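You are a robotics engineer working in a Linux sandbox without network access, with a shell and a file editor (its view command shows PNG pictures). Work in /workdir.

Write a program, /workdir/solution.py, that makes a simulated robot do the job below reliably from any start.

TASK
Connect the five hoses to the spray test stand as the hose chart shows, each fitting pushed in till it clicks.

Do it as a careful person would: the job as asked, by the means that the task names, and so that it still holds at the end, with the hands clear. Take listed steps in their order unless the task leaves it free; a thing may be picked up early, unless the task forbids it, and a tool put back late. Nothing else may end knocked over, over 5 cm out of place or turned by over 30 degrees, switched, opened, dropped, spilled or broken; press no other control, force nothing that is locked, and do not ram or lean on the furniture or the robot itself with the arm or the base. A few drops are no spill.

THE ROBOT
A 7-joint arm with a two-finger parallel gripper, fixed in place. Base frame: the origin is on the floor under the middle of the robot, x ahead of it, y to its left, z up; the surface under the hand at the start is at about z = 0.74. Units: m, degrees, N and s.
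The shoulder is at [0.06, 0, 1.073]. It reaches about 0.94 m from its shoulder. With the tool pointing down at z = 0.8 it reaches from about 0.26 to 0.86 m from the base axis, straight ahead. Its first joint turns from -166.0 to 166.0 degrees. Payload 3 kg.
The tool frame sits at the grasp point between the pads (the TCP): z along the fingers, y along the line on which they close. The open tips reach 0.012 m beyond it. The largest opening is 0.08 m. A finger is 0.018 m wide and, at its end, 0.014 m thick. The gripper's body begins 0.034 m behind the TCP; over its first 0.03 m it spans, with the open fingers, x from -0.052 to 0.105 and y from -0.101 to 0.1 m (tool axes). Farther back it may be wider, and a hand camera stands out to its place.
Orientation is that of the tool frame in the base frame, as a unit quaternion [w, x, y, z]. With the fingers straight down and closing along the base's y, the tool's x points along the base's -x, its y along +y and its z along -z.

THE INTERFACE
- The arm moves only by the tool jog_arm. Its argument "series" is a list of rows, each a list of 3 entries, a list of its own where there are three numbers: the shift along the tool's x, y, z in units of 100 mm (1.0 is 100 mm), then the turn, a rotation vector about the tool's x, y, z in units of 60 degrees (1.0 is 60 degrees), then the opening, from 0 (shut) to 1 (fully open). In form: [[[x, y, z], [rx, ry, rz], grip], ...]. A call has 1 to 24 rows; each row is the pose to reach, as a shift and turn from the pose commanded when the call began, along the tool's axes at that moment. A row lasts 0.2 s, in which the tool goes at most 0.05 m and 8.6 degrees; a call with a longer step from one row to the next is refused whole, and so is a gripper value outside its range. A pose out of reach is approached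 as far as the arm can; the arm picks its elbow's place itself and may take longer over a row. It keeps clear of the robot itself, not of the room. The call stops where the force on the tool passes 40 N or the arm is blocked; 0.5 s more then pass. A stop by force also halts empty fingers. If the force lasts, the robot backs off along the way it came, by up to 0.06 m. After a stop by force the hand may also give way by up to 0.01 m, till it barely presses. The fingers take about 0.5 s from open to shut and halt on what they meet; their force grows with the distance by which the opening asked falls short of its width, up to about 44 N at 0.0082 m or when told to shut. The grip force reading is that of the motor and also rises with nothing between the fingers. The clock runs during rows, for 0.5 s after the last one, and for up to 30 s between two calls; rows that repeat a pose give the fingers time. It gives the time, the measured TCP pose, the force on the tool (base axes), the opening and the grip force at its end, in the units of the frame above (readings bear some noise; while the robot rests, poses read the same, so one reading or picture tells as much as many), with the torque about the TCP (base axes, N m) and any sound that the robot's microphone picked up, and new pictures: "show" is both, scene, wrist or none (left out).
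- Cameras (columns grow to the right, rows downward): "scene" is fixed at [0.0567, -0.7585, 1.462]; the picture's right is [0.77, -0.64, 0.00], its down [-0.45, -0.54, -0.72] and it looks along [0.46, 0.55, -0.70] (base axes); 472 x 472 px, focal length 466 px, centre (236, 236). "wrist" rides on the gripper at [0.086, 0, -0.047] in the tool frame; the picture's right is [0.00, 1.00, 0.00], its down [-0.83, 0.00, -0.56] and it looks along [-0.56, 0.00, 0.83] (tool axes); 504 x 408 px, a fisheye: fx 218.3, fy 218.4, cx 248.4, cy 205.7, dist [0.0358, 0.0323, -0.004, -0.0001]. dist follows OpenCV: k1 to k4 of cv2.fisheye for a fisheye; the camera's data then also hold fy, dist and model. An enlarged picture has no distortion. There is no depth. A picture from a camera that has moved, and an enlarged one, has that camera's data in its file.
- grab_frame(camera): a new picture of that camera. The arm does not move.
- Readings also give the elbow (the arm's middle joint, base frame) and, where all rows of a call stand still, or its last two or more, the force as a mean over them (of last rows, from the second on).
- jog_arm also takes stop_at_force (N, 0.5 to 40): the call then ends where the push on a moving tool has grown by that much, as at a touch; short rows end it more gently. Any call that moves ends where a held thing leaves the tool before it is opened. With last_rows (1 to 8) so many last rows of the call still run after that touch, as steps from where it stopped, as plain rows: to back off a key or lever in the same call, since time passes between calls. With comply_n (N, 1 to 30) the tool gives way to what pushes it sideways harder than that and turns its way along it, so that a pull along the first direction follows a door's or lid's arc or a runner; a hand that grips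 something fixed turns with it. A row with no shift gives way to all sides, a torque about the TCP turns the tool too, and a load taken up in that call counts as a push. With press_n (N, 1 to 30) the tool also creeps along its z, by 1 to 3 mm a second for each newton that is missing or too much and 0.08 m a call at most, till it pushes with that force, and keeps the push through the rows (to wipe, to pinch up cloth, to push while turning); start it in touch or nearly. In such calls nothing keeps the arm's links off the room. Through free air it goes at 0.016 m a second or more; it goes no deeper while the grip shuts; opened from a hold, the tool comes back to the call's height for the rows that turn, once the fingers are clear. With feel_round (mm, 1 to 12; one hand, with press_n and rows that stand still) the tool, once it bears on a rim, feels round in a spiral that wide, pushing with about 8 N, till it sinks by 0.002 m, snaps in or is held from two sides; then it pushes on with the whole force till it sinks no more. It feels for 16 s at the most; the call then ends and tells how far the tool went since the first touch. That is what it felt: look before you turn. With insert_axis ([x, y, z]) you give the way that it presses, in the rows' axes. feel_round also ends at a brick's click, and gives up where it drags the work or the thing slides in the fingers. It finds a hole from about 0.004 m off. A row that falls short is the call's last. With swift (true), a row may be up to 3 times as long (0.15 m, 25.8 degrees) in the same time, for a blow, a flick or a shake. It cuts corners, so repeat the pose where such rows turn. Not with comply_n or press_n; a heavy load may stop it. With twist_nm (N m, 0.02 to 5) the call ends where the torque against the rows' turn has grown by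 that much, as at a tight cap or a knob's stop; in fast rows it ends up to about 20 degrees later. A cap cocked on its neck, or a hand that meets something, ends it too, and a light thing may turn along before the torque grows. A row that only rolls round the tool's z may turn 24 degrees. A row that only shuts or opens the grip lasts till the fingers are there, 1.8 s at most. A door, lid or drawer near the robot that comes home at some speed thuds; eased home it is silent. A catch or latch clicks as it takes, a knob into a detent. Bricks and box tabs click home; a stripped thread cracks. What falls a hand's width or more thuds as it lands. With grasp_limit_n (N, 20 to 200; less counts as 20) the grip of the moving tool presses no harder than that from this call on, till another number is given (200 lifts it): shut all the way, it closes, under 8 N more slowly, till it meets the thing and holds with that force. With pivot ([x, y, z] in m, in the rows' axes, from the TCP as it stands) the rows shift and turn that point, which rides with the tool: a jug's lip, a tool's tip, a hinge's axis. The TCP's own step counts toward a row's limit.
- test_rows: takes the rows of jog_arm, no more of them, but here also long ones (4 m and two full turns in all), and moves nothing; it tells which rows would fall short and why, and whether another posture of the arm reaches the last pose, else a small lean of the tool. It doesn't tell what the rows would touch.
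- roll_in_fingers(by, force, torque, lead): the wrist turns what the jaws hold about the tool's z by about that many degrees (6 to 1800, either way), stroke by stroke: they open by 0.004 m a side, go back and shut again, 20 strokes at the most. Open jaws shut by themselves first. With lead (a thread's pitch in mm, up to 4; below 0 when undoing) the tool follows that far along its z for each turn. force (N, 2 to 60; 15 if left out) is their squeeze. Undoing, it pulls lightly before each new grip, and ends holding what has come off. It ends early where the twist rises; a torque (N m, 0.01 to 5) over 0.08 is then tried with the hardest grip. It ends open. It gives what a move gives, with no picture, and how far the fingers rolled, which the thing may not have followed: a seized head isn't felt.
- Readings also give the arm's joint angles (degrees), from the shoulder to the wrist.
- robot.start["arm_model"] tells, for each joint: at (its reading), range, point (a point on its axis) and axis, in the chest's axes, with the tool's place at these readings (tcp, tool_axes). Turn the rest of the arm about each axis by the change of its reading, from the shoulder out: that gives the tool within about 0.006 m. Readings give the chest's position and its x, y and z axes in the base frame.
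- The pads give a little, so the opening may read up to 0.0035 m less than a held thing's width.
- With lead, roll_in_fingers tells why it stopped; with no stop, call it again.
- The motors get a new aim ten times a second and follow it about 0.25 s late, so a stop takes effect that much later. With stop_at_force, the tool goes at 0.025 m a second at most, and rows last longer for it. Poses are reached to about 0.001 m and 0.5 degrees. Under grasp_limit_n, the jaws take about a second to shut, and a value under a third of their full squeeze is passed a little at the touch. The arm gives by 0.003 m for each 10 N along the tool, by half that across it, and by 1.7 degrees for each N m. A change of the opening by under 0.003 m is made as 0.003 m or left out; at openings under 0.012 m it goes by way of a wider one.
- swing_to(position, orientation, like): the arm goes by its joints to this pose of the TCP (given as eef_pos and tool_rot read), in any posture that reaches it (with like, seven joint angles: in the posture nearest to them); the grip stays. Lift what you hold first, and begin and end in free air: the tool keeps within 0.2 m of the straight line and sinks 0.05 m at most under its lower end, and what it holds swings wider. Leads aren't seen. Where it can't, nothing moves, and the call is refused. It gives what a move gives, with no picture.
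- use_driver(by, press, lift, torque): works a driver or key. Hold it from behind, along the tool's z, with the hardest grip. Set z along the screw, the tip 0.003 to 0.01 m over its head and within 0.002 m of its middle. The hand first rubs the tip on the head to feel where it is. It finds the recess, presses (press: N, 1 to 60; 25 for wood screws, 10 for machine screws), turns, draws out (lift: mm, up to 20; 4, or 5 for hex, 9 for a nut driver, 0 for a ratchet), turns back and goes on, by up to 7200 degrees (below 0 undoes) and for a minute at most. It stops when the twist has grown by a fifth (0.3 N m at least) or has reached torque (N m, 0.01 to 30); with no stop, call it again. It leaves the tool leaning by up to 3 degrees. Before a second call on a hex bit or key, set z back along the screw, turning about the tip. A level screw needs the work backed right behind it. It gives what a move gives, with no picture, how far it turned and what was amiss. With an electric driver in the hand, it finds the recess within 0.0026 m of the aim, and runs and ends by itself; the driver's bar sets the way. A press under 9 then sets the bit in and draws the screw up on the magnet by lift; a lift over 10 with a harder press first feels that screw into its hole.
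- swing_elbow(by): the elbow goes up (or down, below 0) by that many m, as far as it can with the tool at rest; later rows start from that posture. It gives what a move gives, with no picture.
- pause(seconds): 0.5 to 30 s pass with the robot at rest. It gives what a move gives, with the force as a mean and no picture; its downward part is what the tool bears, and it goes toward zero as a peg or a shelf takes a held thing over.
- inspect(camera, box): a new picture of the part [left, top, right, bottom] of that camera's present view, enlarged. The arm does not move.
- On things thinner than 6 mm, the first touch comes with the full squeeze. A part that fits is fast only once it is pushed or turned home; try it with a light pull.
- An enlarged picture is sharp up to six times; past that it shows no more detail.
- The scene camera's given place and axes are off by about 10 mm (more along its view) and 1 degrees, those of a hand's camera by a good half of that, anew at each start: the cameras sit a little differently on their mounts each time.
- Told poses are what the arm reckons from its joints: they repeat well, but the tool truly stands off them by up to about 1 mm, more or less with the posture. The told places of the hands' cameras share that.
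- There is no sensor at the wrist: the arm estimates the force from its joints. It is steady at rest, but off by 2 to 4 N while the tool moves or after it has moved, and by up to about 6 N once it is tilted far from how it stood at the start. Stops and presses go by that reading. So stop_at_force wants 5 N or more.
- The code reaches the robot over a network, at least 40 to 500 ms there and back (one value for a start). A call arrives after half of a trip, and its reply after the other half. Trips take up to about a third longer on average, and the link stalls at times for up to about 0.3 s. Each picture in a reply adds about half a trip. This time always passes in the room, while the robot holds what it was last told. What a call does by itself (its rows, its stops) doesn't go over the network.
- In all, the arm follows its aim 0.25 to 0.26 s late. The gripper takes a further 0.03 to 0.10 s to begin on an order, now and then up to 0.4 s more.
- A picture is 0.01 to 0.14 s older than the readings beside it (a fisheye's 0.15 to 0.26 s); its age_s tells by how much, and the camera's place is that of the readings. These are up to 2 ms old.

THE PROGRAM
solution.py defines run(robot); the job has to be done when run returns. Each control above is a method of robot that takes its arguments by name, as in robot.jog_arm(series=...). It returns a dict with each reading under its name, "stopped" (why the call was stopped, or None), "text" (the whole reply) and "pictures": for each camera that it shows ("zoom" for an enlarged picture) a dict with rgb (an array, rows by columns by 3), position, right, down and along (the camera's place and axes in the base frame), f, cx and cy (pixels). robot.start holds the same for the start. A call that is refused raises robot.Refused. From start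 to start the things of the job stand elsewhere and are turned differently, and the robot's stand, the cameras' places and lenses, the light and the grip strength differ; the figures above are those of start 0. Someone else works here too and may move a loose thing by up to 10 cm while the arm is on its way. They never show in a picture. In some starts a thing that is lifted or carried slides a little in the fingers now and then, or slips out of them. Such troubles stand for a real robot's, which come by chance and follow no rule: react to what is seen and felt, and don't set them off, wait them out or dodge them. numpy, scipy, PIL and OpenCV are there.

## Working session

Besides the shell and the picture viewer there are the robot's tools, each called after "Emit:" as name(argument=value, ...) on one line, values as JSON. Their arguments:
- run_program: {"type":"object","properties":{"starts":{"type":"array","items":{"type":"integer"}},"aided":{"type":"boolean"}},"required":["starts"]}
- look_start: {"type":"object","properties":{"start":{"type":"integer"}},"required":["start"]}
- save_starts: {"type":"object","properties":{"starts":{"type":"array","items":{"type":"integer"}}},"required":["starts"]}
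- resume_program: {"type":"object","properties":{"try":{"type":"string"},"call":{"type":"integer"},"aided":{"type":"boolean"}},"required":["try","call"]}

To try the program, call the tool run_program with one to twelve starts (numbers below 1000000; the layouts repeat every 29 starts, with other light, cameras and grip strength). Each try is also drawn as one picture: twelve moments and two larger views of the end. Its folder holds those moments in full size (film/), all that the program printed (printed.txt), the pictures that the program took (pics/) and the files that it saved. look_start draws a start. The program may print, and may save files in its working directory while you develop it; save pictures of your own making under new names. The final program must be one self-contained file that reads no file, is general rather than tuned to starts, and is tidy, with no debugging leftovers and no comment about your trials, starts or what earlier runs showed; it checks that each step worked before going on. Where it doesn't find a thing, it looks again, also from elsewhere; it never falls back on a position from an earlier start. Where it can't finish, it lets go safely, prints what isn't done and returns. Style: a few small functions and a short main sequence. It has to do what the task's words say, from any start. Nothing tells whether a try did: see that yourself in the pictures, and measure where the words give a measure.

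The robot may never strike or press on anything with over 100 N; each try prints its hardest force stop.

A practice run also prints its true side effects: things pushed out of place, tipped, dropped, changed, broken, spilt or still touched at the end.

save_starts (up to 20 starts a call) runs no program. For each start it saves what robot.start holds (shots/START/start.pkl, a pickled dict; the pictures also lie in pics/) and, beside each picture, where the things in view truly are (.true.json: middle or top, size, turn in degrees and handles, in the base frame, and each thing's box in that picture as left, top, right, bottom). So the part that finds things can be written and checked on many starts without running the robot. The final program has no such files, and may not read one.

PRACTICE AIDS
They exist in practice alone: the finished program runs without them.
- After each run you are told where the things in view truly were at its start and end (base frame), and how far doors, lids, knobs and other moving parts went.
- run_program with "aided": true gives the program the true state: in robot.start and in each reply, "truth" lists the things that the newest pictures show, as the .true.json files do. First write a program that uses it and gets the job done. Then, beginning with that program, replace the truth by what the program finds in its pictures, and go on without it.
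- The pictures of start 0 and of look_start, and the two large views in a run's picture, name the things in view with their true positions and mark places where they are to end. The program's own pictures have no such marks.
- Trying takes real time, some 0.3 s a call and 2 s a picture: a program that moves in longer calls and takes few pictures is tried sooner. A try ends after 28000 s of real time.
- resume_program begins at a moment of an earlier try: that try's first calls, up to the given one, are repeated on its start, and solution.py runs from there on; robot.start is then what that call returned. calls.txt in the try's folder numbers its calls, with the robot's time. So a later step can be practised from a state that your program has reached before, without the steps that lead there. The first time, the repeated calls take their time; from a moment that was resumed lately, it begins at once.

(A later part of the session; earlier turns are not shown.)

```bash
cd /workdir && ls runs | tail -12 && wc -l src/*.py dev/log.py && grep -E "PRINT|LAYOUT|plug|lay_out|rake_out|unplug|home" runs/019_start29/log.txt | cut -c1-260 | head -80
```

```text
013_start14
014_start14
015_start1
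016_start14
017_start14
018_start14
019_start10
019_start11
019_start16
019_start20
019_start29
019_start8
   49 src/00_head.py
   83 src/10_geom.py
  150 src/20_arm.py
   90 src/30_stand.py
  216 src/40_map.py
  170 src/50_plan.py
   76 src/55_survey.py
  162 src/60_act.py
  115 src/70_main.py
   59 dev/log.py
 1170 total
  36    52 LAYOUT 2 plugged  loose 10
  36    52 rake_out green(-31,-94,h84,f0.92) s45 P(-26.2,-182.1,14.4|0,10,0) P(-100.0,-182.1,14.4|0,10,0)
  53    80 LAYOUT 4 plugged  loose 10
  53    80 rake_out green(-101,-91,h87,f0.93) s60 P(-90.7,-194.7,14.4|0,10,0) P(-144.7,-194.7,14.4|0,10,0)
  70   108 LAYOUT 6 plugged  loose 10
  70   108 plug green(-57,-368,h-54,f0.94) 2 (28, 0)
  95   154      home True 12.5 [-0.6 -0.2] 5 4 8 10 12 15 19 16 16 18 4 [-4.  0. -3.] j6 -28
 103   165 LAYOUT 8 plugged 2g12.0 loose 9
 103   165 lay_out H(green(-145,-59,h86,f0.92),100,False) P(-136.1,-197.7,13.0|147,0,0) o15 P(-95.0,-165.0,13.0|120,0,0)
 109   179 PRINT Setback: something lies under the fingers
 116   188 LAYOUT 10 plugged 2g11.5 loose 9
 116   188 lay_out H(green(-164,-61,h73,f0.91),100,False) P(-140.8,-186.1,13.0|163,0,0) o15 P(-110.0,-150.0,13.0|105,0,0)
 125   207 PRINT Setback: the fingers stand 0 mm apart
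 133   218 LAYOUT 12 plugged 2g12.0 loose 9
 133   218 lay_out H(green(-164,-61,h73,f0.91),100,False) P(-141.2,-185.4,13.0|169,0,0) o15 P(-110.0,-150.0,13.0|105,0,0)
 136   227 PRINT Setback: the hose is no longer where it was
 141   234 LAYOUT 14 plugged 2g11.5 loose 9
 141   234 lay_out H(green(-164,-62,h73,f0.91),105,False) P(-138.2,-189.3,13.0|167,0,0) o15 P(-95.0,-165.0,13.0|120,0,0)
 150   254 PRINT Setback: the fingers stand 0 mm apart
 158   264 LAYOUT 16 plugged 2g11.5 loose 9
 158   264 lay_out H(green(-164,-62,h73,f0.91),105,False) P(-138.2,-190.0,13.0|185,0,0) o20 P(-95.0,-165.0,13.0|120,0,0)
 167   284 PRINT Setback: the fingers stand 0 mm apart
 175   295 LAYOUT 18 plugged 2g12.0 loose 9
 175   295 lay_out H(green(-164,-61,h73,f0.91),110,False) P(-131.7,-189.4,13.0|160,0,0) o20 P(-95.0,-165.0,13.0|120,0,0)
 182   313 PRINT Setback: the fingers stand 0 mm apart
 190   323 LAYOUT 20 plugged 2g11.5 loose 9
 190   323 lay_out H(green(-167,-61,h79,f0.90),105,True) P(-133.8,-184.1,13.0|371,0,0) o20 P(-110.0,-150.0,13.0|300,0,0)
 199   341 PRINT Setback: the fingers stand 0 mm apart
 207   349 LAYOUT 22 plugged 2g12.0 loose 9
 207   349 lay_out H(green(-167,-59,h79,f0.90),95,False) P(-143.8,-181.0,13.0|178,0,0) o20 P(-110.0,-150.0,13.0|105,0,0)
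 210   359 PRINT Setback: the hose is no longer where it was
 215   366 LAYOUT 24 plugged 2g12.0 loose 9
 215   366 rake_out red(-81,-577,h-85,f0.91) s65 P(-65.8,-469.3,13.0|0,0,0) P(-125.8,-469.3,13.0|0,0,0)
 230   391 LAYOUT 26 plugged 2g11.5 loose 9
 230   391 lay_out H(red(-158,-200,h96,f0.93),165,True) P(-148.1,-409.3,14.4|237,10,0) o39 P(-200.0,-480.0,14.4|330,10,0)
 239   414 PRINT Setback: the fingers stand 9 mm apart
 249   426 LAYOUT 28 plugged 2g12.0 loose 8
 249   426 PRINT Setback: the hose cannot be got at
 254   433 LAYOUT 29 plugged 2g12.0 loose 8
 254   433 PRINT Setback: the hose cannot be got at
 259   440 LAYOUT 30 plugged 2g12.0 loose 8
 259   440 PRINT Setback: the hose cannot be got at
 264   446 LAYOUT 31 plugged 2g12.0 loose 8
 264   446 PRINT Setback: the hose cannot be got at
 269   452 LAYOUT 32 plugged 2g12.0 loose 8
 269   452 lay_out H(yellow(-286,-542,h-121,f0.86),15,False) P(-256.8,-493.4,13.0|-103,0,0) o20 P(-260.0,-495.0,13.0|-105,0,0)
 290   488 LAYOUT 34 plugged 2g11.5 loose 8
 290   488 PRINT Setback: the hose cannot be got at
 295   495 LAYOUT 35 plugged 2g11.5 loose 8
 295   495 PRINT Setback: the hose cannot be got at
 300   501 LAYOUT 36 plugged 2g11.5 loose 8
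 300   501 PRINT Not connected: LEFT IN, TANK OUT, FILTER OUT, METER L, METER IN, METER R, PUMP IN, PUMP OUT, RIGHT IN
```

```bash
cd /workdir && cat src/00_head.py src/10_geom.py src/20_arm.py
```

```text
"""Connect the five hoses of the spray test stand.

Lengths are in m and angles in degrees. Once the stand is found, all places are given in its
frame: the origin lies on the table under the leftmost port, x points into the ports, y to the
left and z up. A heading is a direction in that frame; 0 points into the ports.
"""
import itertools
from collections import namedtuple
from dataclasses import dataclass, replace

import cv2
import numpy as np
from scipy import ndimage, optimize
from scipy.spatial.transform import Rotation

# The stand: its ports from left to right, and its parts as (x0, x1, y0, y1, top, colour).
PORT_NAMES = ["LEFT IN", "TANK OUT", "FILTER IN", "FILTER OUT", "METER L", "METER IN", "METER R",
              "PUMP IN", "PUMP OUT", "RIGHT IN"]
PORT_HEIGHT = 0.036
PORTS = np.array([[0, -y / 1000, PORT_HEIGHT] for y in (0, 90, 180, 230, 300, 350, 400, 480, 530, 630)])
WOOD, STEEL, WHITE, BLACK = (150, 110, 65), (115, 115, 115), (205, 200, 185), (35, 35, 35)
PARTS = [(0.004, 0.125, -0.700, 0.070, 0.012, STEEL),
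         (0.008, 0.050, -0.021, 0.021, 0.068, BLACK),
         (0.008, 0.100, -0.136, -0.044, 0.132, WHITE),
         (0.037, 0.071, -0.107, -0.073, 0.142, BLACK),
         (0.008, 0.050, -0.251, -0.159, 0.068, STEEL),
         (0.065, 0.101, -0.223, -0.187, 0.108, (35, 65, 160)),
         (0.008, 0.050, -0.421, -0.279, 0.068, BLACK),
         (0.008, 0.050, -0.551, -0.459, 0.068, STEEL),
         (0.050, 0.110, -0.526, -0.484, 0.062, BLACK),
         (0.008, 0.050, -0.651, -0.609, 0.068, BLACK)]
LABELS = [(0.014, 0.032, -y - w, -y + w, 0.0685, WHITE)
          for y, w in ((0, 0.016), (0.205, 0.03), (0.35, 0.03), (0.505, 0.03), (0.63, 0.016))]
TABLE_GUESS = 0.74

# The arm in the base frame, and the hand in the tool's axes.
SHOULDER, ARM_STIFFNESS = np.array([0.06, 0.0, 1.073]), 3000
FULL_OPENING, FITTING_OPENING = 0.08, 0.024
TIP_GAP, CLEAR_HEIGHT = 0.001, 0.17
CAMERA = np.array([0.086, 0.0, -0.047])
CAMERA_AXES = np.array([[0.0, 1.0, 0.0], [-0.827, 0.0, -0.562], [-0.562, 0.0, 0.827]]).T

# The hoses. A tint is a colour's (red / green, green / blue) in logarithms, taken against the table's wood.
CHART = [("green", 1, 2), ("blue", 3, 7), ("red", 5, 8), ("yellow", 0, 4), ("yellow", 6, 9)]
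HOSE_LENGTH = {"green": 0.216, "blue": 0.376, "red": 0.296, "yellow": 0.427}
TINTS = {"green": (-1.0, 0.31), "blue": (-0.65, -0.9), "red": (0.83, -0.22), "yellow": (0.0, 0.93),
         "grey": (-0.2, -0.33), "wood": (0.0, 0.0)}
LAYER = {name: index for index, name in enumerate(TINTS)}
HOSE_RADIUS, FITTING_RADIUS, FITTING_LENGTH, NIPPLE = 0.003, 0.0075, 0.045, 0.013


# ---------------------------------------------------------------- geometry and cameras

def turn(axis, degrees):
    """The matrix, or the matrices, of turns about the x, y or z axis."""
    i, j = {"x": (1, 2), "y": (2, 0), "z": (0, 1)}[axis]
    matrix = np.tile(np.eye(3), (*np.shape(degrees), 1, 1))
    matrix[..., i, i] = matrix[..., j, j] = np.cos(np.radians(degrees))
    matrix[..., j, i] = np.sin(np.radians(degrees))
    matrix[..., i, j] = -matrix[..., j, i]
    return matrix


def direction(heading):
    return turn("z", heading)[..., 0]


def length(vectors):
    return np.linalg.norm(vectors, axis=-1)


def heading_of(vector):
    return np.degrees(np.arctan2(vector[..., 1], vector[..., 0]))


def wrap(angle, low=-180.0):
    return (angle - low) % 360 + low


def up(height):
    return np.array([0.0, 0.0, height])


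def grid(xs, ys, z):
    """Points of a level plane, with x along the rows and y along the columns."""
    return np.stack(np.broadcast_arrays(xs[:, None], ys[None, :], z), -1)


@dataclass
class Frame:
    origin: np.ndarray
    yaw: float

    def __post_init__(self):
        self.axes = turn("z", self.yaw)

    def to_base(self, points):
        return self.origin + points @ self.axes.T

    def from_base(self, points):
        return (points - self.origin) @ self.axes


BASE = Frame(np.zeros(3), 0.0)


class View:
    """A picture with its camera placed in a frame; mount is the camera's shift and turn on its mount."""

    def __init__(self, picture, frame=BASE, mount=np.zeros(6)):
        self.picture, self.rgb = picture, picture["rgb"]
        axes = Rotation.from_matrix(np.array([picture[k] for k in ("right", "down", "along")]).T).as_matrix()
        self.position = frame.from_base(picture["position"] + axes @ mount[:3])
        self.axes = frame.axes.T @ axes @ Rotation.from_rotvec(mount[3:]).as_matrix()

    def project(self, points):
        local = (points - self.position) @ self.axes
        flat = local[..., :2] / np.maximum(local[..., 2:], 1e-4)
        if "dist" in self.picture:
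            radius = np.maximum(np.linalg.norm(flat, axis=-1, keepdims=True), 1e-9)
            angle = np.arctan(radius)
            flat = flat / radius * angle * np.polyval([*self.picture["dist"][::-1], 1], angle ** 2)
        return flat * self.picture["f"] + (self.picture["cx"], self.picture["cy"])

    def shows(self, points, border=0):
        pixels = self.project(points)
        return ((pixels > border) & (pixels < np.array(self.rgb.shape[1::-1]) - border)).all(-1)

    def sample(self, points, image=None):
        """The colours at a two-dimensional array of points."""
        pixels = (self.project(points) - 0.5).astype(np.float32)
        return cv2.remap(self.rgb if image is None else image, pixels[..., 0], pixels[..., 1], cv2.INTER_LINEAR)


# ---------------------------------------------------------------- the arm

class Trouble(Exception):
    """A step did not work out; the job goes on from a fresh look."""


@dataclass
class Pose:
    """The hand's place. Its camera is behind it along heading; it rolls about that line, and its
    fingers lean forward by tilt."""
    position: np.ndarray
    heading: float = 0.0
    tilt: float = 0.0
    roll: float = 0.0

    @property
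    def axes(self):
        return turn("z", self.heading) @ turn("x", self.roll) @ turn("y", 180 - self.tilt)

    def shifted(self, by):
        return replace(self, position=self.position + by)

    def at_height(self, z):
        return self.shifted(up(z - self.position[2]))


def camera_at(position, heading, tilt):
    """The pose that puts the hand's camera at this position."""
    pose = Pose(np.array(position, float), heading, tilt)
    return pose.shifted(-pose.axes @ CAMERA)


class Arm:
    def __init__(self, robot):
        self.robot, self.reading = robot, robot.start
        self.frame, self.mount = BASE, np.zeros(6)
        self.opening = FULL_OPENING
        self.wide_picture = robot.start["pictures"].get("wrist")

    @property
    def position(self):
        return self.frame.from_base(np.array(self.reading["eef_pos"]))

    @property
    def axes(self):
        return self.frame.axes.T @ Rotation.from_quat(self.reading["tool_rot"], scalar_first=True).as_matrix()

    @property
    def pose(self):
        heading, roll, pitch = Rotation.from_matrix(self.axes).as_euler("ZXY", degrees=True)
        return Pose(self.position, heading, wrap(180 - pitch), roll)

    @property
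    def force(self):
        return np.array(self.reading.get("mean force", self.reading["force"])) @ self.frame.axes

    @property
    def width(self):
        return self.reading["width"]

    def bearing(self, position):
        """The heading from the robot's base toward a position."""
        return heading_of(position - self.frame.from_base(np.zeros(3)))

    def unwound(self, pose):
        """The pose's heading, counted the way round that the last joint can turn to it."""
        return wrap(pose.heading, self.bearing(pose.position) - 135)

    def reaches(self, pose):
        """Whether the wrist's distance from the shoulder and the last joint's angle allow this pose."""
        along, *across = ((pose.position - self.frame.from_base(SHOULDER)) @ pose.axes)[::-1]
        span = np.hypot(along - 0.2104, np.hypot(*across) - 0.088)
        return 0.222 < span < 0.705 and abs(self.unwound(pose) - self.bearing(pose.position) - 45) < 155

    def within_reach(self, pose):
        """The pose itself, or else the nearest one farther from or nearer to the robot that the arm reaches."""
        shifts = sorted(np.arange(-0.1, 0.101, 0.01), key=abs)
        options = [pose.shifted(shift * direction(self.bearing(pose.position))) for shift in shifts]
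        return next(filter(self.reaches, options), pose)

    def between(self, start, goal, step):
        """Poses along the straight way from start to goal, which is the last of them."""
        here, there = (np.r_[p.position, self.unwound(p), p.tilt, p.roll] for p in (start, goal))
        count = np.ceil(max(length((there - here)[:3]) / step, length((there - here)[3:]) / 7.5, 1))
        return [Pose(p[:3], *p[3:]) for p in np.linspace(here, there, int(count) + 1)[1:]]

    def jog(self, shifts, turns=None, **options):
        """One call of jog_arm, with shifts and turns (rotation vectors) in the tool's axes."""
        turns = np.zeros((len(shifts), 3)) if turns is None else turns
        rows = [[(np.array(s) * 10).tolist(), (np.array(t) / 60).tolist(), self.opening / FULL_OPENING]
                for s, t in zip(shifts, turns)]
        self.reading = self.robot.jog_arm(series=rows, **options)
        if "out of reach" in self.reading["text"]:
            raise Trouble("a pose is out of reach")
        return self.reading["stopped"]

    def travel(self, goal, step=0.04, **options):
        """Go straight to a pose; tells why the move was stopped, or None."""
        while True:
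            start, axes = self.pose, self.axes
            poses = self.between(start, goal, step)
            stopped = self.jog([(p.position - start.position) @ axes for p in poses[:22]],
                               [Rotation.from_matrix(axes.T @ p.axes).as_rotvec(degrees=True) for p in poses[:22]],
                               **options)
            if stopped or len(poses) <= 22:
                return stopped

    def move(self, goal, **options):
        stopped = self.travel(goal, **options)
        if stopped:
            raise Trouble(stopped)

    def settle(self, goal):
        """Take out what is left between the hand and a pose that it has just gone to."""
        for _ in range(2):
            if length(goal.position - self.position) > 0.0005:
                self.move(goal)

    def swing(self, goal):
        """Go by the joints to a pose in free air, ending with the elbow up."""
        place = self.frame.to_base(goal.position)
        shoulder = heading_of(place)
        like = [shoulder, 15, 0, 130, 0, 35, self.bearing(goal.position) - self.unwound(goal)]
        orientation = Rotation.from_matrix(self.frame.axes @ goal.axes).as_quat(scalar_first=True)
        try:
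            self.reading = self.robot.swing_to(position=place.tolist(), orientation=orientation.tolist(), like=like)
        except self.robot.Refused as refusal:
            print("swing refused:", refusal)
            return self.move(goal)
        if self.reading["stopped"]:
            raise Trouble(self.reading["stopped"])

    def rest(self):
        self.jog(np.zeros((1, 3)))

    def grip(self, opening, **options):
        self.opening = opening
        self.jog(np.zeros((2, 3)), **options)

    def look(self, points):
        """An enlarged picture of the hand's camera that takes in these points."""
        wide = dict(self.wide_picture, position=self.frame.to_base(self.position + self.axes @ CAMERA))
        wide.update(zip(("right", "down", "along"), (self.frame.axes @ self.axes @ CAMERA_AXES).T))
        pixels = View(wide, self.frame, self.mount).project(np.reshape(points, (-1, 3)))
        size = wide["rgb"].shape[1::-1]
        box = np.r_[np.clip(pixels.min(0), 0, np.subtract(size, 20)), np.clip(pixels.max(0), 20, size)]
        picture = self.robot.inspect(camera="wrist", box=[int(round(b)) for b in box])["pictures"]["zoom"]
        return View(picture, self.frame, self.mount)
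```

```bash
cd /workdir && cat src/50_plan.py src/55_survey.py
```

```text
# ---------------------------------------------------------------- planning grips and ways

def points_of(*ranges):
    """All points made of these x, y and z, given in mm."""
    return np.array(list(itertools.product(*ranges))) / 1000


FINGER = np.vstack([points_of(np.linspace(-9, 9, 5), np.linspace(0, 14, 4), [12]),
                    points_of([-9, 0, 9], [0, 8, 16], [4]), points_of([-9, 9], [0, 10, 20], [-10, -22])])
HAND = np.vstack([points_of([-20, 0, 20], np.linspace(-101, 101, 25), [-34]),
                  points_of([-32, 32], np.linspace(-101, 101, 15), [-50, -75]),
                  points_of([-52], [-16, 0, 16], [-49, -85]), points_of([75, 86, 97, 107], range(-21, 22, 7), [-47])])


def hand_is_clear(heights, pose, opening):
    finger = FINGER + (0, opening / 2, 0)
    points = pose.position + np.vstack([finger, finger * (1, -1, 1), HAND]) @ pose.axes.T
    return (points[:, 2] > map_value(heights, points)).all()


def low_pose(point, heading, tilt):
    """The hand over a point, with its fingertips just above the table."""
    lowest = 0.012 * np.cos(np.radians(tilt)) + 0.009 * np.sin(np.radians(abs(tilt)))
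    return Pose(np.array([point[0], point[1], lowest + TIP_GAP]), heading, tilt)


def can_come_down(arm, layout, pose, opening):
    return arm.reaches(pose) and arm.reaches(pose.shifted(up(0.04))) and hand_is_clear(layout.heights, pose, opening)


def grip_on(fitting, tilt):
    """The pose that takes a lying fitting by its body; leaning fingers take it farther back."""
    return low_pose(fitting.point(0.031 + 0.00016 * tilt), fitting.heading, tilt)


def at_port(port, depth, tilt, roll):
    """The pose that holds a fitting, taken with this tilt, with its tip so deep in a port."""
    held = grip_on(Fitting("", up(FITTING_RADIUS), 0.0, 1.0), tilt).position - up(FITTING_RADIUS)
    return Pose(PORTS[port] + (depth, 0, 0) + turn("x", roll) @ held, 0.0, tilt, roll)


def port_leans(arm, layout, port):
    """The tilts and rolls with which the hand can push a fitting home in a port, the most upright first."""
    leans = sorted(itertools.product(range(0, 29, 2), range(-20, 21, 4)), key=lambda lean: lean[0] + 1.2 * abs(lean[1]))
    solid = np.where(layout.heights > PORT_HEIGHT + 0.005, layout.heights, 0)
    return [lean for lean in leans if arm.reaches(at_port(port, NIPPLE + 0.012, *lean))
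            and hand_is_clear(solid, at_port(port, NIPPLE + 0.001, *lean), FITTING_OPENING)]


def side_of(port):
    """1 for the left port of a hose, -1 for its right one."""
    return 1 if any(port == left for _, left, _ in CHART) else -1


def turns_easily(arm, pose, port):
    """Whether turning from this pose to a port bends the hose into a plain bow, with no curl."""
    return side_of(port) * arm.unwound(pose) > -90


def plan_grip(arm, layout, fitting, port):
    """The tilt and roll with which a fitting can be taken straight from where it lies to its port, or None."""
    for tilt, roll in port_leans(arm, layout, port):
        pose = grip_on(fitting, tilt)
        if fitting.fit > 0.65 and turns_easily(arm, pose, port) and can_come_down(arm, layout, pose, FITTING_OPENING):
            return tilt, roll


@dataclass
class Hold:
    """A grip on a hose, so far along it from a fitting; if flipped, the hand's camera is on the fitting's side."""
    fitting: Fitting
    along: float = -0.014
    flipped: bool = False

    @property
    def thickness(self):
        return 2 * (HOSE_RADIUS if self.along > 0 else FITTING_RADIUS)

    def overstretch(self, positions, headings):
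        """By how much the hose is too short to reach from its plugged mate to the hand."""
        mate = self.fitting.mate
        if not mate or mate.port is None:
            return np.zeros(np.shape(headings))
        span = positions - 0.03 * direction(headings + 180 * self.flipped) - mate.point(FITTING_LENGTH + 0.02)
        return np.maximum(length(span) + 0.055 + self.along - HOSE_LENGTH[mate.colour], 0)


def plan_way(arm, layout, hold, start, goal):
    """A pose by way of which the hand gets from start to goal low, clear of the stand and without tugging."""
    def cost(via):
        poses = arm.between(start, via, 0.015) + arm.between(via, goal, 0.015)
        stretch = hold.overstretch(np.array([p.position for p in poses]), np.array([p.heading for p in poses]))
        blocked = any(not arm.reaches(p) or not hand_is_clear(layout.heights, p, 0.016) for p in poses)
        return via.position[2] + 0.001 * len(poses) + 10 * stretch.max() + 10 * blocked

    poses, options = [start] + arm.between(start, goal, 0.01), []
    for part, turned, out, z in itertools.product((0, 0.5, 1), (0, 0.5, 1), (0, 0.05), (0.07, 0.10, 0.13)):
        place, lean = (poses[round(share * (len(poses) - 1))] for share in (part, turned))
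        options.append(replace(lean, position=place.at_height(z).position - (out, 0, 0)))
    via = min(options, key=cost)
    if cost(via) > 10:
        raise Trouble("no clear way was found")
    return via


Place = namedtuple("Place", "along point heading")
Pinch = namedtuple("Pinch", "cost hold place pose opening")
Rake = namedtuple("Rake", "cost fitting place start end")


def hose_places(fitting):
    """Places on a fitting's hose: the distance from the fitting, the point, and the heading toward the fitting."""
    hose = fitting.hose
    return [Place(i * HOSE_STEP, hose[i], heading_of(hose[i - 2] - hose[i + 2])) for i in range(2, len(hose) - 2)]


def plan_pinch(arm, layout, fitting, chance):
    """The best way to pinch a hose near its fitting, or None."""
    options = []
    for place, skew, flipped, tilt in itertools.product(
            hose_places(fitting), (0, -15, 15, -30, 30, -45, 45), (False, True), (0, 10, -10)):
        cost = place.along + 0.00002 * skew ** 2 + 0.002 * abs(tilt) + 0.005 * flipped + 5 * (place.point[2] - HOSE_RADIUS)
        opening = 0.015 / np.cos(np.radians(skew)) + 0.018 * np.tan(np.radians(abs(skew)))
        pose = low_pose(place.point, place.heading + skew + 180 * flipped, tilt)
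        options.append(Pinch(cost + chance(), Hold(fitting, place.along, flipped), place, pose, opening))
    options.sort(key=lambda pinch: pinch.cost)
    return next((pinch for pinch in options if can_come_down(arm, layout, pinch.pose, pinch.opening)), None)


def plan_rake(arm, layout, fitting, chance):
    """The best way to draw a hose away from the stand with shut fingers, or None."""
    room, options = layout.room_beside(fitting), []
    for place, gap, tilt in itertools.product(hose_places(fitting), (0.014, 0.02, 0.028), (10, 15, 0, 25)):
        x, y, z = place.point
        if x > -0.11 and z < 0.01 and 35 < abs(place.heading) < 145:
            start, end = low_pose((x + gap, y), 0, tilt), low_pose((min(x - 0.04, -0.1), y), 0, tilt)
            swept = (map_value(room, np.linspace(place.point, end.position - (0.015, 0, 0), 12)) < 0.012).mean()
            options.append(Rake(0.12 + abs(place.along - 0.06) + 0.2 * swept + gap + chance(), fitting, place, start, end))
    options.sort(key=lambda rake: rake.cost)
    return next((rake for rake in options if can_come_down(arm, layout, rake.start, 0) and arm.reaches(rake.end)), None)


def plan_lay(arm, layout, hold, start, port, chance):
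    """Where to lay a hose's end down, so that its fitting lies free, stays put and can be taken to its port."""
    fitting, room = hold.fitting, layout.room_beside(hold.fitting)
    options = points_of(range(-290, -60, 15), range(-840, 200, 15), range(-180, 180, 15))
    places, headings = options * (1, 1, 0), options[:, 2] * 1000
    turned = wrap(headings + 180 * hold.flipped - start.heading)
    bodies = places + (min(hold.along, 0.08) + 0.014) * direction(headings)
    radius = length((bodies - arm.frame.from_base(np.zeros(3)))[:, :2])
    tethered = fitting.mate and fitting.mate.port is not None
    still = len(fitting.hose) - 10 if tethered else min(len(fitting.hose) - 1, round((hold.along + 0.25) / HOSE_STEP))
    chords = places - fitting.hose[still] * (1, 1, 0)
    excesses = [(5, bodies[:, 0] + 0.135), (5, -0.28 - bodies[:, 0]), (5, 0.41 - radius), (5, radius - 0.78),
                (4, 0.04 - map_value(room, bodies)), (2, 0.025 - map_value(room, places)),
                (0.002, abs(wrap(headings - heading_of(chords))) - 30),
                (1, 0.85 * (still * HOSE_STEP - hold.along) - length(chords)),
                (0.004, abs(wrap(headings - 70)) - 100 if side_of(port) > 0 else abs(wrap(headings + 35)) - 65),
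                (2 * (hold.along > 0.06), hold.along + 0.06 - length(places - fitting.point(0.03))),
                (20, hold.overstretch(places, headings + 180 * hold.flipped))]
    costs = (0.4 * length(places - start.position * (1, 1, 0)) + 0.0003 * abs(turned) + chance(len(places))
             + sum(weight * np.maximum(excess, 0) for weight, excess in excesses))
    for best in np.argsort(costs)[:3000]:
        goal = low_pose(places[best], start.heading + turned[best], start.tilt)
        plain_turn = abs(arm.unwound(goal) - arm.unwound(start)) <= 180
        if plain_turn and can_come_down(arm, layout, goal.shifted(up(0.007)), 0.016):
            return goal
    raise Trouble("there is no room to lay a hose down")


# ---------------------------------------------------------------- looking

def box_round(centre, *half_sizes):
    return centre + np.array(list(itertools.product((-1, 1), repeat=3))) * half_sizes


def locate_stand(arm):
    """Find the stand roughly in the scene picture, and then better from above with the hand's camera."""
    picture = arm.robot.start["pictures"]["scene"]
    for _ in range(3):
        arm.frame, _ = search_stand(View(picture))
        arm.swing(camera_at((-0.15, PORTS[5, 1] + 0.05, 0.42), 0, -10))
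        above = View(arm.robot.grab_frame(camera="wrist")["pictures"]["wrist"])
        for guess in (arm.frame, None):
            frame, score = search_stand(above, guess)
            if score > 0.62:
                arm.frame = frame
                return
        picture = arm.robot.grab_frame(camera="scene")["pictures"]["scene"]
    raise Trouble("the stand was not found")


def look_at_ports(arm):
    """Pictures of the ports from several sides."""
    pictures = []
    for y, heading, tilt, distance in ((-0.56, -10, 24, 0.22), (-0.50, -38, 5, 0.24), (-0.44, 25, 5, 0.24),
                                       (-0.28, 0, 0, 0.22), (-0.14, -30, 0, 0.24), (-0.09, 30, 0, 0.24)):
        target = np.array([0, y, PORT_HEIGHT])
        elevation = np.radians(46 - tilt)
        pose = camera_at(target - distance * (direction(heading) * np.cos(elevation) - up(np.sin(elevation))),
                         heading, tilt)
        (arm.move if pictures else arm.swing)(pose)
        arm.rest()
        pictures.append(arm.look(box_round(target, 0.0, 0.11, 0.02)).picture)
    return pictures


def look_at_table(arm, aside=0.0):
    rise(arm)
    arm.swing(camera_at((-0.16, PORTS[9, 1] / 2 + aside, 0.52), 0, -25))
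    arm.rest()
    return Map([arm.look(box_round((-0.17, y, 0), 0.21, 0.2, 0)) for y in (0.03, -0.66, -0.315)])


def look_closely(arm, pose):
    """Go over a pose, and map what lies round it."""
    arm.swing(arm.within_reach(pose.at_height(CLEAR_HEIGHT)))
    arm.rest()
    return Map([arm.look(box_round(pose.position * (1, 1, 0), 0.07, 0.07, 0))])


def feel_table(arm):
    """The table's height in the base frame, felt with shut fingers at a bare spot."""
    room = cv2.distanceTransform(np.uint8(height_map(look_at_table(arm), []) == 0), cv2.DIST_L2, 5)
    spots = [low_pose(p, 0, 0) for p in points_of(range(-270, -70, 20), range(-700, 100, 20))]
    spot = max((s for s in spots if arm.reaches(s) and arm.reaches(s.at_height(CLEAR_HEIGHT))),
               key=lambda s: min(map_value(room, s.position), 60) - 20 * abs(s.position[1] - PORTS[5, 1]))
    arm.swing(spot.at_height(CLEAR_HEIGHT))
    arm.opening = 0.0
    arm.move(spot.shifted(up(0.02)))
    if not arm.travel(spot.shifted(up(-0.012)), step=0.0015, stop_at_force=6):
        raise Trouble("the table was not felt")
    return arm.frame.origin[2] + arm.position[2] - (spot.position[2] - TIP_GAP)


def survey(arm):
    """Place the stand and the hand's camera well enough to hit the ports."""
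    locate_stand(arm)
    pictures = look_at_ports(arm)
    arm.frame, arm.mount, _ = fit_ports(pictures, arm.frame, arm.mount, 0.02)
    arm.frame, arm.mount, holes = fit_ports(pictures, arm.frame, arm.mount, 0.006)
    if holes < 10:
        raise Trouble("too few ports were seen")
    arm.frame, arm.mount, _ = fit_ports(pictures, arm.frame, arm.mount, 0.006, table=feel_table(arm))
```

```bash
cd /workdir && cat src/60_act.py src/70_main.py dev/log.py
```

```text
# ---------------------------------------------------------------- handling hoses

def rise(arm):
    """Straight up out of the hoses, and on to a height from which the arm can swing."""
    for z in (0.08, CLEAR_HEIGHT):
        if arm.position[2] < z - 0.005:
            arm.move(arm.within_reach(arm.pose.at_height(z)))


def come_down(arm, pose, opening):
    """Lower the fingers to a pose, the last stretch slowly and stopping at a touch."""
    arm.opening = opening
    arm.move(pose.shifted(up(0.04)))
    arm.move(pose.shifted(up(0.017)), step=0.012)
    arm.travel(pose, step=0.0025, stop_at_force=6)
    if arm.position[2] > pose.position[2] + 0.0022:
        raise Trouble("something lies under the fingers")
    arm.settle(pose)


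def close_on(arm, thickness, force):
    arm.grip(0.0, grasp_limit_n=force)
    check_hold(arm, thickness)


def check_hold(arm, thickness):
    if not thickness - 0.0035 < arm.width < thickness + 0.002:
        raise Trouble(f"the fingers stand {arm.width * 1000:.0f} mm apart")


def onto_hose(arm, colour, pose, place):
    """A pose that was planned at a place of a hose, moved to where a close look shows that hose."""
    near = look_closely(arm, pose)
    shifts = np.arange(-0.005, 0.0051, 0.0005)[:, None] * direction(place.heading + 90)
    patch = points_of((-6, -3, 0, 3, 6), np.linspace(-3, 3, 7), [0]) @ turn("z", place.heading).T
    shares = near.share(colour, place.point + shifts[:, None] + patch).mean(1) - 10 * length(shifts)
    if shares.max() < 0.5:
        raise Trouble("the hose is no longer where it was")
    return pose.shifted(shifts[shares.argmax()])


def carry(arm, layout, hold, goal):
    """Lift what the fingers hold and take it to goal, stopping if the hose catches or pulls taut."""
    lifted = arm.pose.shifted(up(0.03))
    for pose in (lifted, plan_way(arm, layout, hold, lifted, goal), goal):
        arm.move(pose, step=0.02, stop_at_force=14)
        check_hold(arm, hold.thickness)


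def set_down(arm, pose):
    """Lower what the fingers hold, and open them so wide that a bent hose cannot wedge between them."""
    arm.travel(pose.shifted(up(0.002)), step=0.005, stop_at_force=8)
    arm.grip(0.045)


def lay_down(arm, layout, hold, goal):
    """Carry a hose's end to a spot, drawing it out straight as it comes down."""
    ahead = np.clip(hold.along, 0, 0.03) * direction(goal.heading + 180 * hold.flipped)
    carry(arm, layout, hold, goal.shifted(ahead + up(0.035)))
    set_down(arm, goal)


def rake_out(arm, rake):
    come_down(arm, onto_hose(arm, rake.fitting.colour, rake.start, rake.place), 0.0)
    arm.move(rake.end, step=0.005, stop_at_force=12)
    arm.move(arm.pose.shifted((0.004, 0, 0.015)))


def lay_out(arm, layout, pinch, goal):
    come_down(arm, onto_hose(arm, pinch.hold.fitting.colour, pinch.pose, pinch.place), pinch.opening)
    close_on(arm, pinch.hold.thickness, 20)
    lay_down(arm, layout, pinch.hold, goal)


def take(arm, fitting, tilt):
    near = look_closely(arm, grip_on(fitting, tilt))
    found = fit_fitting(near, fitting.colour, fitting.point(0.032))
    if found.fit < 0.65 or length(found.tip - fitting.tip) > 0.008:
        raise Trouble("the fitting is no longer where it was")
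    come_down(arm, grip_on(found, tilt), FITTING_OPENING)
    close_on(arm, 2 * FITTING_RADIUS, 200)


def depth_in(arm, port, lean):
    return arm.position[0] - at_port(port, 0.0, *lean).position[0]


def nudge(arm, shift):
    """A small move from where the hand is told to be; tells whether something clicked."""
    arm.jog([shift @ arm.axes])
    return "snap" in str(arm.reading.get("heard"))


def push_home(arm, port, lean):
    """Push the held fitting into the port before it, giving way to side forces; tells whether it clicked."""
    idle, felt = arm.force, False
    arm.travel(at_port(port, 0.005, *lean), step=0.002, stop_at_force=9)
    clicked = "snap" in str(arm.reading.get("heard"))
    for _ in range(24):
        force = arm.force - idle
        if clicked or -force[0] > 33 or arm.width < FITTING_RADIUS:
            break
        if -force[0] > 12 and depth_in(arm, port, lean) < 0.0045 and not felt:
            nudge(arm, force * (1, 0, 0) / ARM_STIFFNESS)
            arm.jog(np.zeros((4, 3)), press_n=9, feel_round=6, insert_axis=arm.axes[0].tolist())
            felt, clicked = True, "snap" in str(arm.reading.get("heard"))
        else:
            clicked = nudge(arm, np.r_[0.0015 if -force[0] < 24 else 0.001, np.clip(force[1:] / 8000, -0.0008, 0.0008)])
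    if clicked:
        nudge(arm, np.array([0.001, 0, 0]))
    nudge(arm, np.array([min(arm.force[0] - idle[0] + 2, 0) / ARM_STIFFNESS, 0, 0]))
    return clicked


def pull_out(arm, layout, fitting, port):
    """Draw the held fitting back from a port, and lay it on the table."""
    arm.move(arm.pose.shifted((-0.025, 0, 0)), step=0.0015, stop_at_force=36)
    check_hold(arm, 2 * FITTING_RADIUS)
    lay_down(arm, layout, Hold(fitting), plan_lay(arm, layout, Hold(fitting), arm.pose, port, np.zeros))


def seat(arm, layout, fitting, port, lean):
    if not push_home(arm, port, lean):
        check_hold(arm, 2 * FITTING_RADIUS)
        pull_out(arm, layout, fitting, port)
        raise Trouble("the fitting did not click")
    arm.grip(FITTING_OPENING)
    arm.move(arm.pose.shifted((-0.006, 0, 0.035)), step=0.015)


def plug(arm, layout, fitting, port, lean):
    take(arm, fitting, lean[0])
    before = at_port(port, -0.01, *lean)
    carry(arm, layout, Hold(fitting), before.shifted(up(0.032)))
    arm.move(before, step=0.005, stop_at_force=10)
    arm.settle(before)
    check_hold(arm, 2 * FITTING_RADIUS)
    seat(arm, layout, fitting, port, lean)


def unplug(arm, layout, fitting):
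    leans = port_leans(arm, layout, fitting.port)
    if not leans:
        raise Trouble("a port cannot be got at")
    pose = at_port(fitting.port, fitting.tip[0], *leans[0])
    arm.swing(arm.within_reach(pose.shifted((-0.04, 0, 0)).at_height(CLEAR_HEIGHT)))
    come_down(arm, pose, FITTING_OPENING)
    close_on(arm, 2 * FITTING_RADIUS, 200)
    pull_out(arm, layout, fitting, fitting.port)


def let_go(arm):
    """After a setback: lower what the fingers still hold, clear of the stand, open them and rise."""
    if arm.opening == 0 and arm.width > 0.002:
        back = arm.pose.shifted((min(-0.06 - arm.position[0], 0), 0, 0))
        arm.travel(back, step=0.005, stop_at_force=10)
        set_down(arm, low_pose(arm.position, back.heading, back.tilt))
    elif arm.opening == 0:
        arm.grip(FITTING_OPENING)
    rise(arm)


# ---------------------------------------------------------------- the job

RANDOM = np.random.default_rng(0)


def far_end(fitting):
    """The fitting's mate; where none was seen, a stand-in at the hose's end that is only good for pulling it out."""
    if fitting.mate:
        return fitting.mate
    heading = heading_of(fitting.hose[-1] - fitting.hose[-4])
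    return Fitting(fitting.colour, fitting.hose[-1] + FITTING_LENGTH * direction(heading), heading, 0.0,
                   mate=fitting, hose=fitting.hose[::-1])


def misplaced(layout, clicked):
    """A fitting that sticks in a port but is not home or does not belong there, or None."""
    for colour, *ports in CHART:
        for port, partner in (ports[::-1], ports):
            fitting = layout.plugged.get(port)
            if not fitting:
                continue
            wrong_mate = fitting.mate and (fitting.mate.port not in (partner, None) or (
                fitting.mate.port is None and partner in layout.plugged and layout.plugged[partner].colour == colour))
            if fitting.colour != colour or wrong_mate or port not in clicked or fitting.tip[0] < NIPPLE - 0.0032:
                return fitting


def open_jobs(layout, favourite):
    """For each hose that is not done, its loose ends with their ports. Half done hoses come first, and
    then those nearest to the stand, since each plugged hose makes it harder to get at what lies there."""
    jobs = []
    for colour in HOSE_LENGTH:
        pairs = [ports for name, *ports in CHART if name == colour and not set(ports) <= set(layout.plugged)]
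        begun = [(layout.plugged[a], b) for ports in pairs for a, b in (ports, ports[::-1]) if a in layout.plugged]
        jobs += [(1.0, [(far_end(plugged), port)]) for plugged, port in begun]
        loose = [fitting for fitting in layout.loose if fitting.colour == colour]
        for fitting in loose if pairs and not begun else ():
            ends = sorted((fitting, far_end(fitting)), key=lambda end: end.tip[1])
            is_left = fitting.hose[:, 1].mean() >= np.mean([other.hose[:, 1].mean() for other in loose])
            if fitting is ends[0] or not fitting.mate:
                jobs.append((np.percentile(fitting.hose[:, 0], 75) + 0.1 * (colour == favourite),
                             list(zip(ends, pairs[0 if is_left else -1][::-1]))))
    return [ends for _, ends in sorted(jobs, key=lambda job: -job[0])]


def work_on(arm, layout, ends, setbacks):
    """Plug one of these ends in and tell its port; if none can be gripped well, bring one to where it can."""
    def chance(count=None):
        return RANDOM.uniform(0, 0.02 * max(setbacks - 1, 0), count)

    for fitting, port in ends:
        lean = plan_grip(arm, layout, fitting, port)
        if lean and setbacks % 5 != 4:
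            plug(arm, layout, fitting, port, lean)
            return port
    plans = [(plan, port) for fitting, port in ends for planner in (plan_pinch, plan_rake)
             if (plan := planner(arm, layout, fitting, chance))]
    if not plans:
        raise Trouble("the hose cannot be got at")
    plan, port = min(plans, key=lambda option: option[0].cost)
    if isinstance(plan, Rake):
        rake_out(arm, plan)
    else:
        lay_out(arm, layout, plan, plan_lay(arm, layout, plan.hold, plan.pose, port, chance))


def connect_hoses(arm, clicked):
    """Look and take one step, over and over, till a look shows every port filled as the chart asks."""
    setbacks, favourite = 0, None
    for _ in range(70):
        try:
            layout = Layout(look_at_table(arm, aside=(0, 0.06, -0.06)[setbacks // 3 % 3]), clicked)
            clicked &= set(layout.plugged)
            wrong, jobs = misplaced(layout, clicked), open_jobs(layout, favourite)
            if wrong:
                clicked.discard(wrong.port)
                unplug(arm, layout, wrong)
            elif len(clicked) == len(PORTS) or setbacks > 16:
                return
            elif not jobs:
                raise Trouble("a hose was not found")
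            else:
                ends = jobs[max(setbacks - 5, 0) // 3 % len(jobs)]
                favourite, port = ends[0][0].colour, work_on(arm, layout, ends, setbacks)
                if port is not None:
                    clicked.add(port)
                    setbacks = -1
        except Trouble as trouble:
            print("Setback:", trouble)
            recover(arm)
        setbacks += 1


def recover(arm):
    for _ in range(2):
        try:
            return let_go(arm)
        except Trouble:
            arm.grip(max(arm.opening, FITTING_OPENING))


def run(robot):
    arm, clicked = Arm(robot), set()
    for _ in range(3):
        try:
            survey(arm)
            connect_hoses(arm, clicked)
            break
        except Trouble as trouble:
            print("Setback:", trouble)
    recover(arm)
    missing = [name for port, name in enumerate(PORT_NAMES) if port not in clicked]
    print("Not connected: " + ", ".join(missing) if missing else "All five hoses are connected.")

# ---- development logging (not part of the final program)
import pickle, builtins, os
np.set_printoptions(precision=4, suppress=True, linewidth=200)
_LOG = open('log.txt', 'w'); _S = {'n': 0, 'arm': None, 'calls': 0}
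def _log(*a):
    t = _S['arm'].reading['clock'] if _S['arm'] else 0
    builtins.print('%4d %5.0f' % (_S['calls'], t), *a, file=_LOG, flush=True)
def print(*a): _log('PRINT', *a)
def _d(x):
    if isinstance(x, Fitting): return '%s(%d,%d,h%d,f%.2f)' % (x.colour, x.tip[0]*1e3, x.tip[1]*1e3, x.heading, x.fit)
    if isinstance(x, Pose): return 'P(%.1f,%.1f,%.1f|%d,%d,%d)' % (*x.position*1e3, x.heading, x.tilt, x.roll)
    if isinstance(x, Hold): return 'H(%s,%d,%s)' % (_d(x.fitting), x.along*1e3, x.flipped)
    if isinstance(x, Pinch): return '%s %s o%d' % (_d(x.hold), _d(x.pose), x.opening*1e3)
    if isinstance(x, Rake): return '%s s%d %s %s' % (_d(x.fitting), x.place.along*1e3, _d(x.start), _d(x.end))
    if isinstance(x, (Arm, Layout, np.ndarray, Map)): return ''
    if isinstance(x, float): return '%.3f' % x
    return str(x)
def _wrap(name, before=True, after=None):
    if name not in globals(): return
    f = globals()[name]
    def g(*a, **k):
        if before: _log(name, *filter(None, map(_d, a)))
        r = f(*a, **k)
        if after: after(r, *a)
        return r
    globals()[name] = g
class _Spy:
    def __init__(s, r): s._r = r; s.start = r.start; s.Refused = r.Refused
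    def __getattr__(s, n):
        def call(**k):
            _S['calls'] += 1
            r = getattr(s._r, n)(**k)
            if r.get('stopped') or r.get('heard') not in (None, 'snap'):
                a = _S['arm']; old = a.reading; a.reading = r
                if 'eef_pos' in r: _log('    ', n, _d(a.pose), 'F', a.force.round(0), 'w%.1f' % (a.width*1e3), str(r.get('stopped')).replace('stopped in ', '').replace('the force on the tool ', '')[:50], r.get('heard') or '')
                a.reading = old
            return r
        return call
_init = Arm.__init__
def _arm_init(self, robot): _init(self, _Spy(robot)); _S['arm'] = self
Arm.__init__ = _arm_init
_map = Map.__init__
def _map_init(self, views):
    _map(self, views); a = _S['arm']; _S['n'] += 1; self.n = _S['n']
    pickle.dump(dict(frame=(a.frame.origin, a.frame.yaw), mount=a.mount, tiles=[v.picture for v in views], call=_S['calls']), open('%s%03d.pkl' % ('map' if len(views) > 1 else 'near', _S['n']), 'wb'))
Map.__init__ = _map_init
_lay = Layout.__init__
def _lay_init(self, seen, *a):
    _lay(self, seen, *a)
    _log('LAYOUT', seen.n, 'plugged', ' '.join('%d%s%.1f' % (p, f.colour[0], f.tip[0]*1e3) for p, f in self.plugged.items()), 'loose', len(self.loose))
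Layout.__init__ = _lay_init
for _n in ('plug', 'rake_out', 'lay_out', 'pull_out', 'unplug'): _wrap(_n)
_wrap('survey', False, lambda r, a: _log('survey', a.frame.origin, '%.2f' % a.frame.yaw, a.mount))
_wrap('feel_table', False, lambda r, a: _log('table %.4f' % r, 'seen %.4f' % a.frame.origin[2]))
#_wrap('close_on', False, lambda r, a, *k: _log('     closed w%.1f' % (a.width*1e3), _d(a.pose)))
_wrap('enter_port', False, lambda r, a, p, l: _log('     entered %.1f' % (depth_in(a, p, l)*1e3), (a.position - at_port(p, 0, *l).position)[1:]*1e3, a.reading['joint angles']))
_wrap('nudge', False, lambda r, a, s: _S.setdefault('f', []).append('%d' % -a.force[0]))
_wrap('push_home', False, lambda r, a, p, l: _log('     home %s %.1f' % (r, depth_in(a, p, l)*1e3), ((a.position - at_port(p, 0, *l).position)[1:]*1e3).round(1), ' '.join(_S.pop('f', [])), a.force.round(0), 'j6 %d' % a.reading['joint angles'][5]))
```

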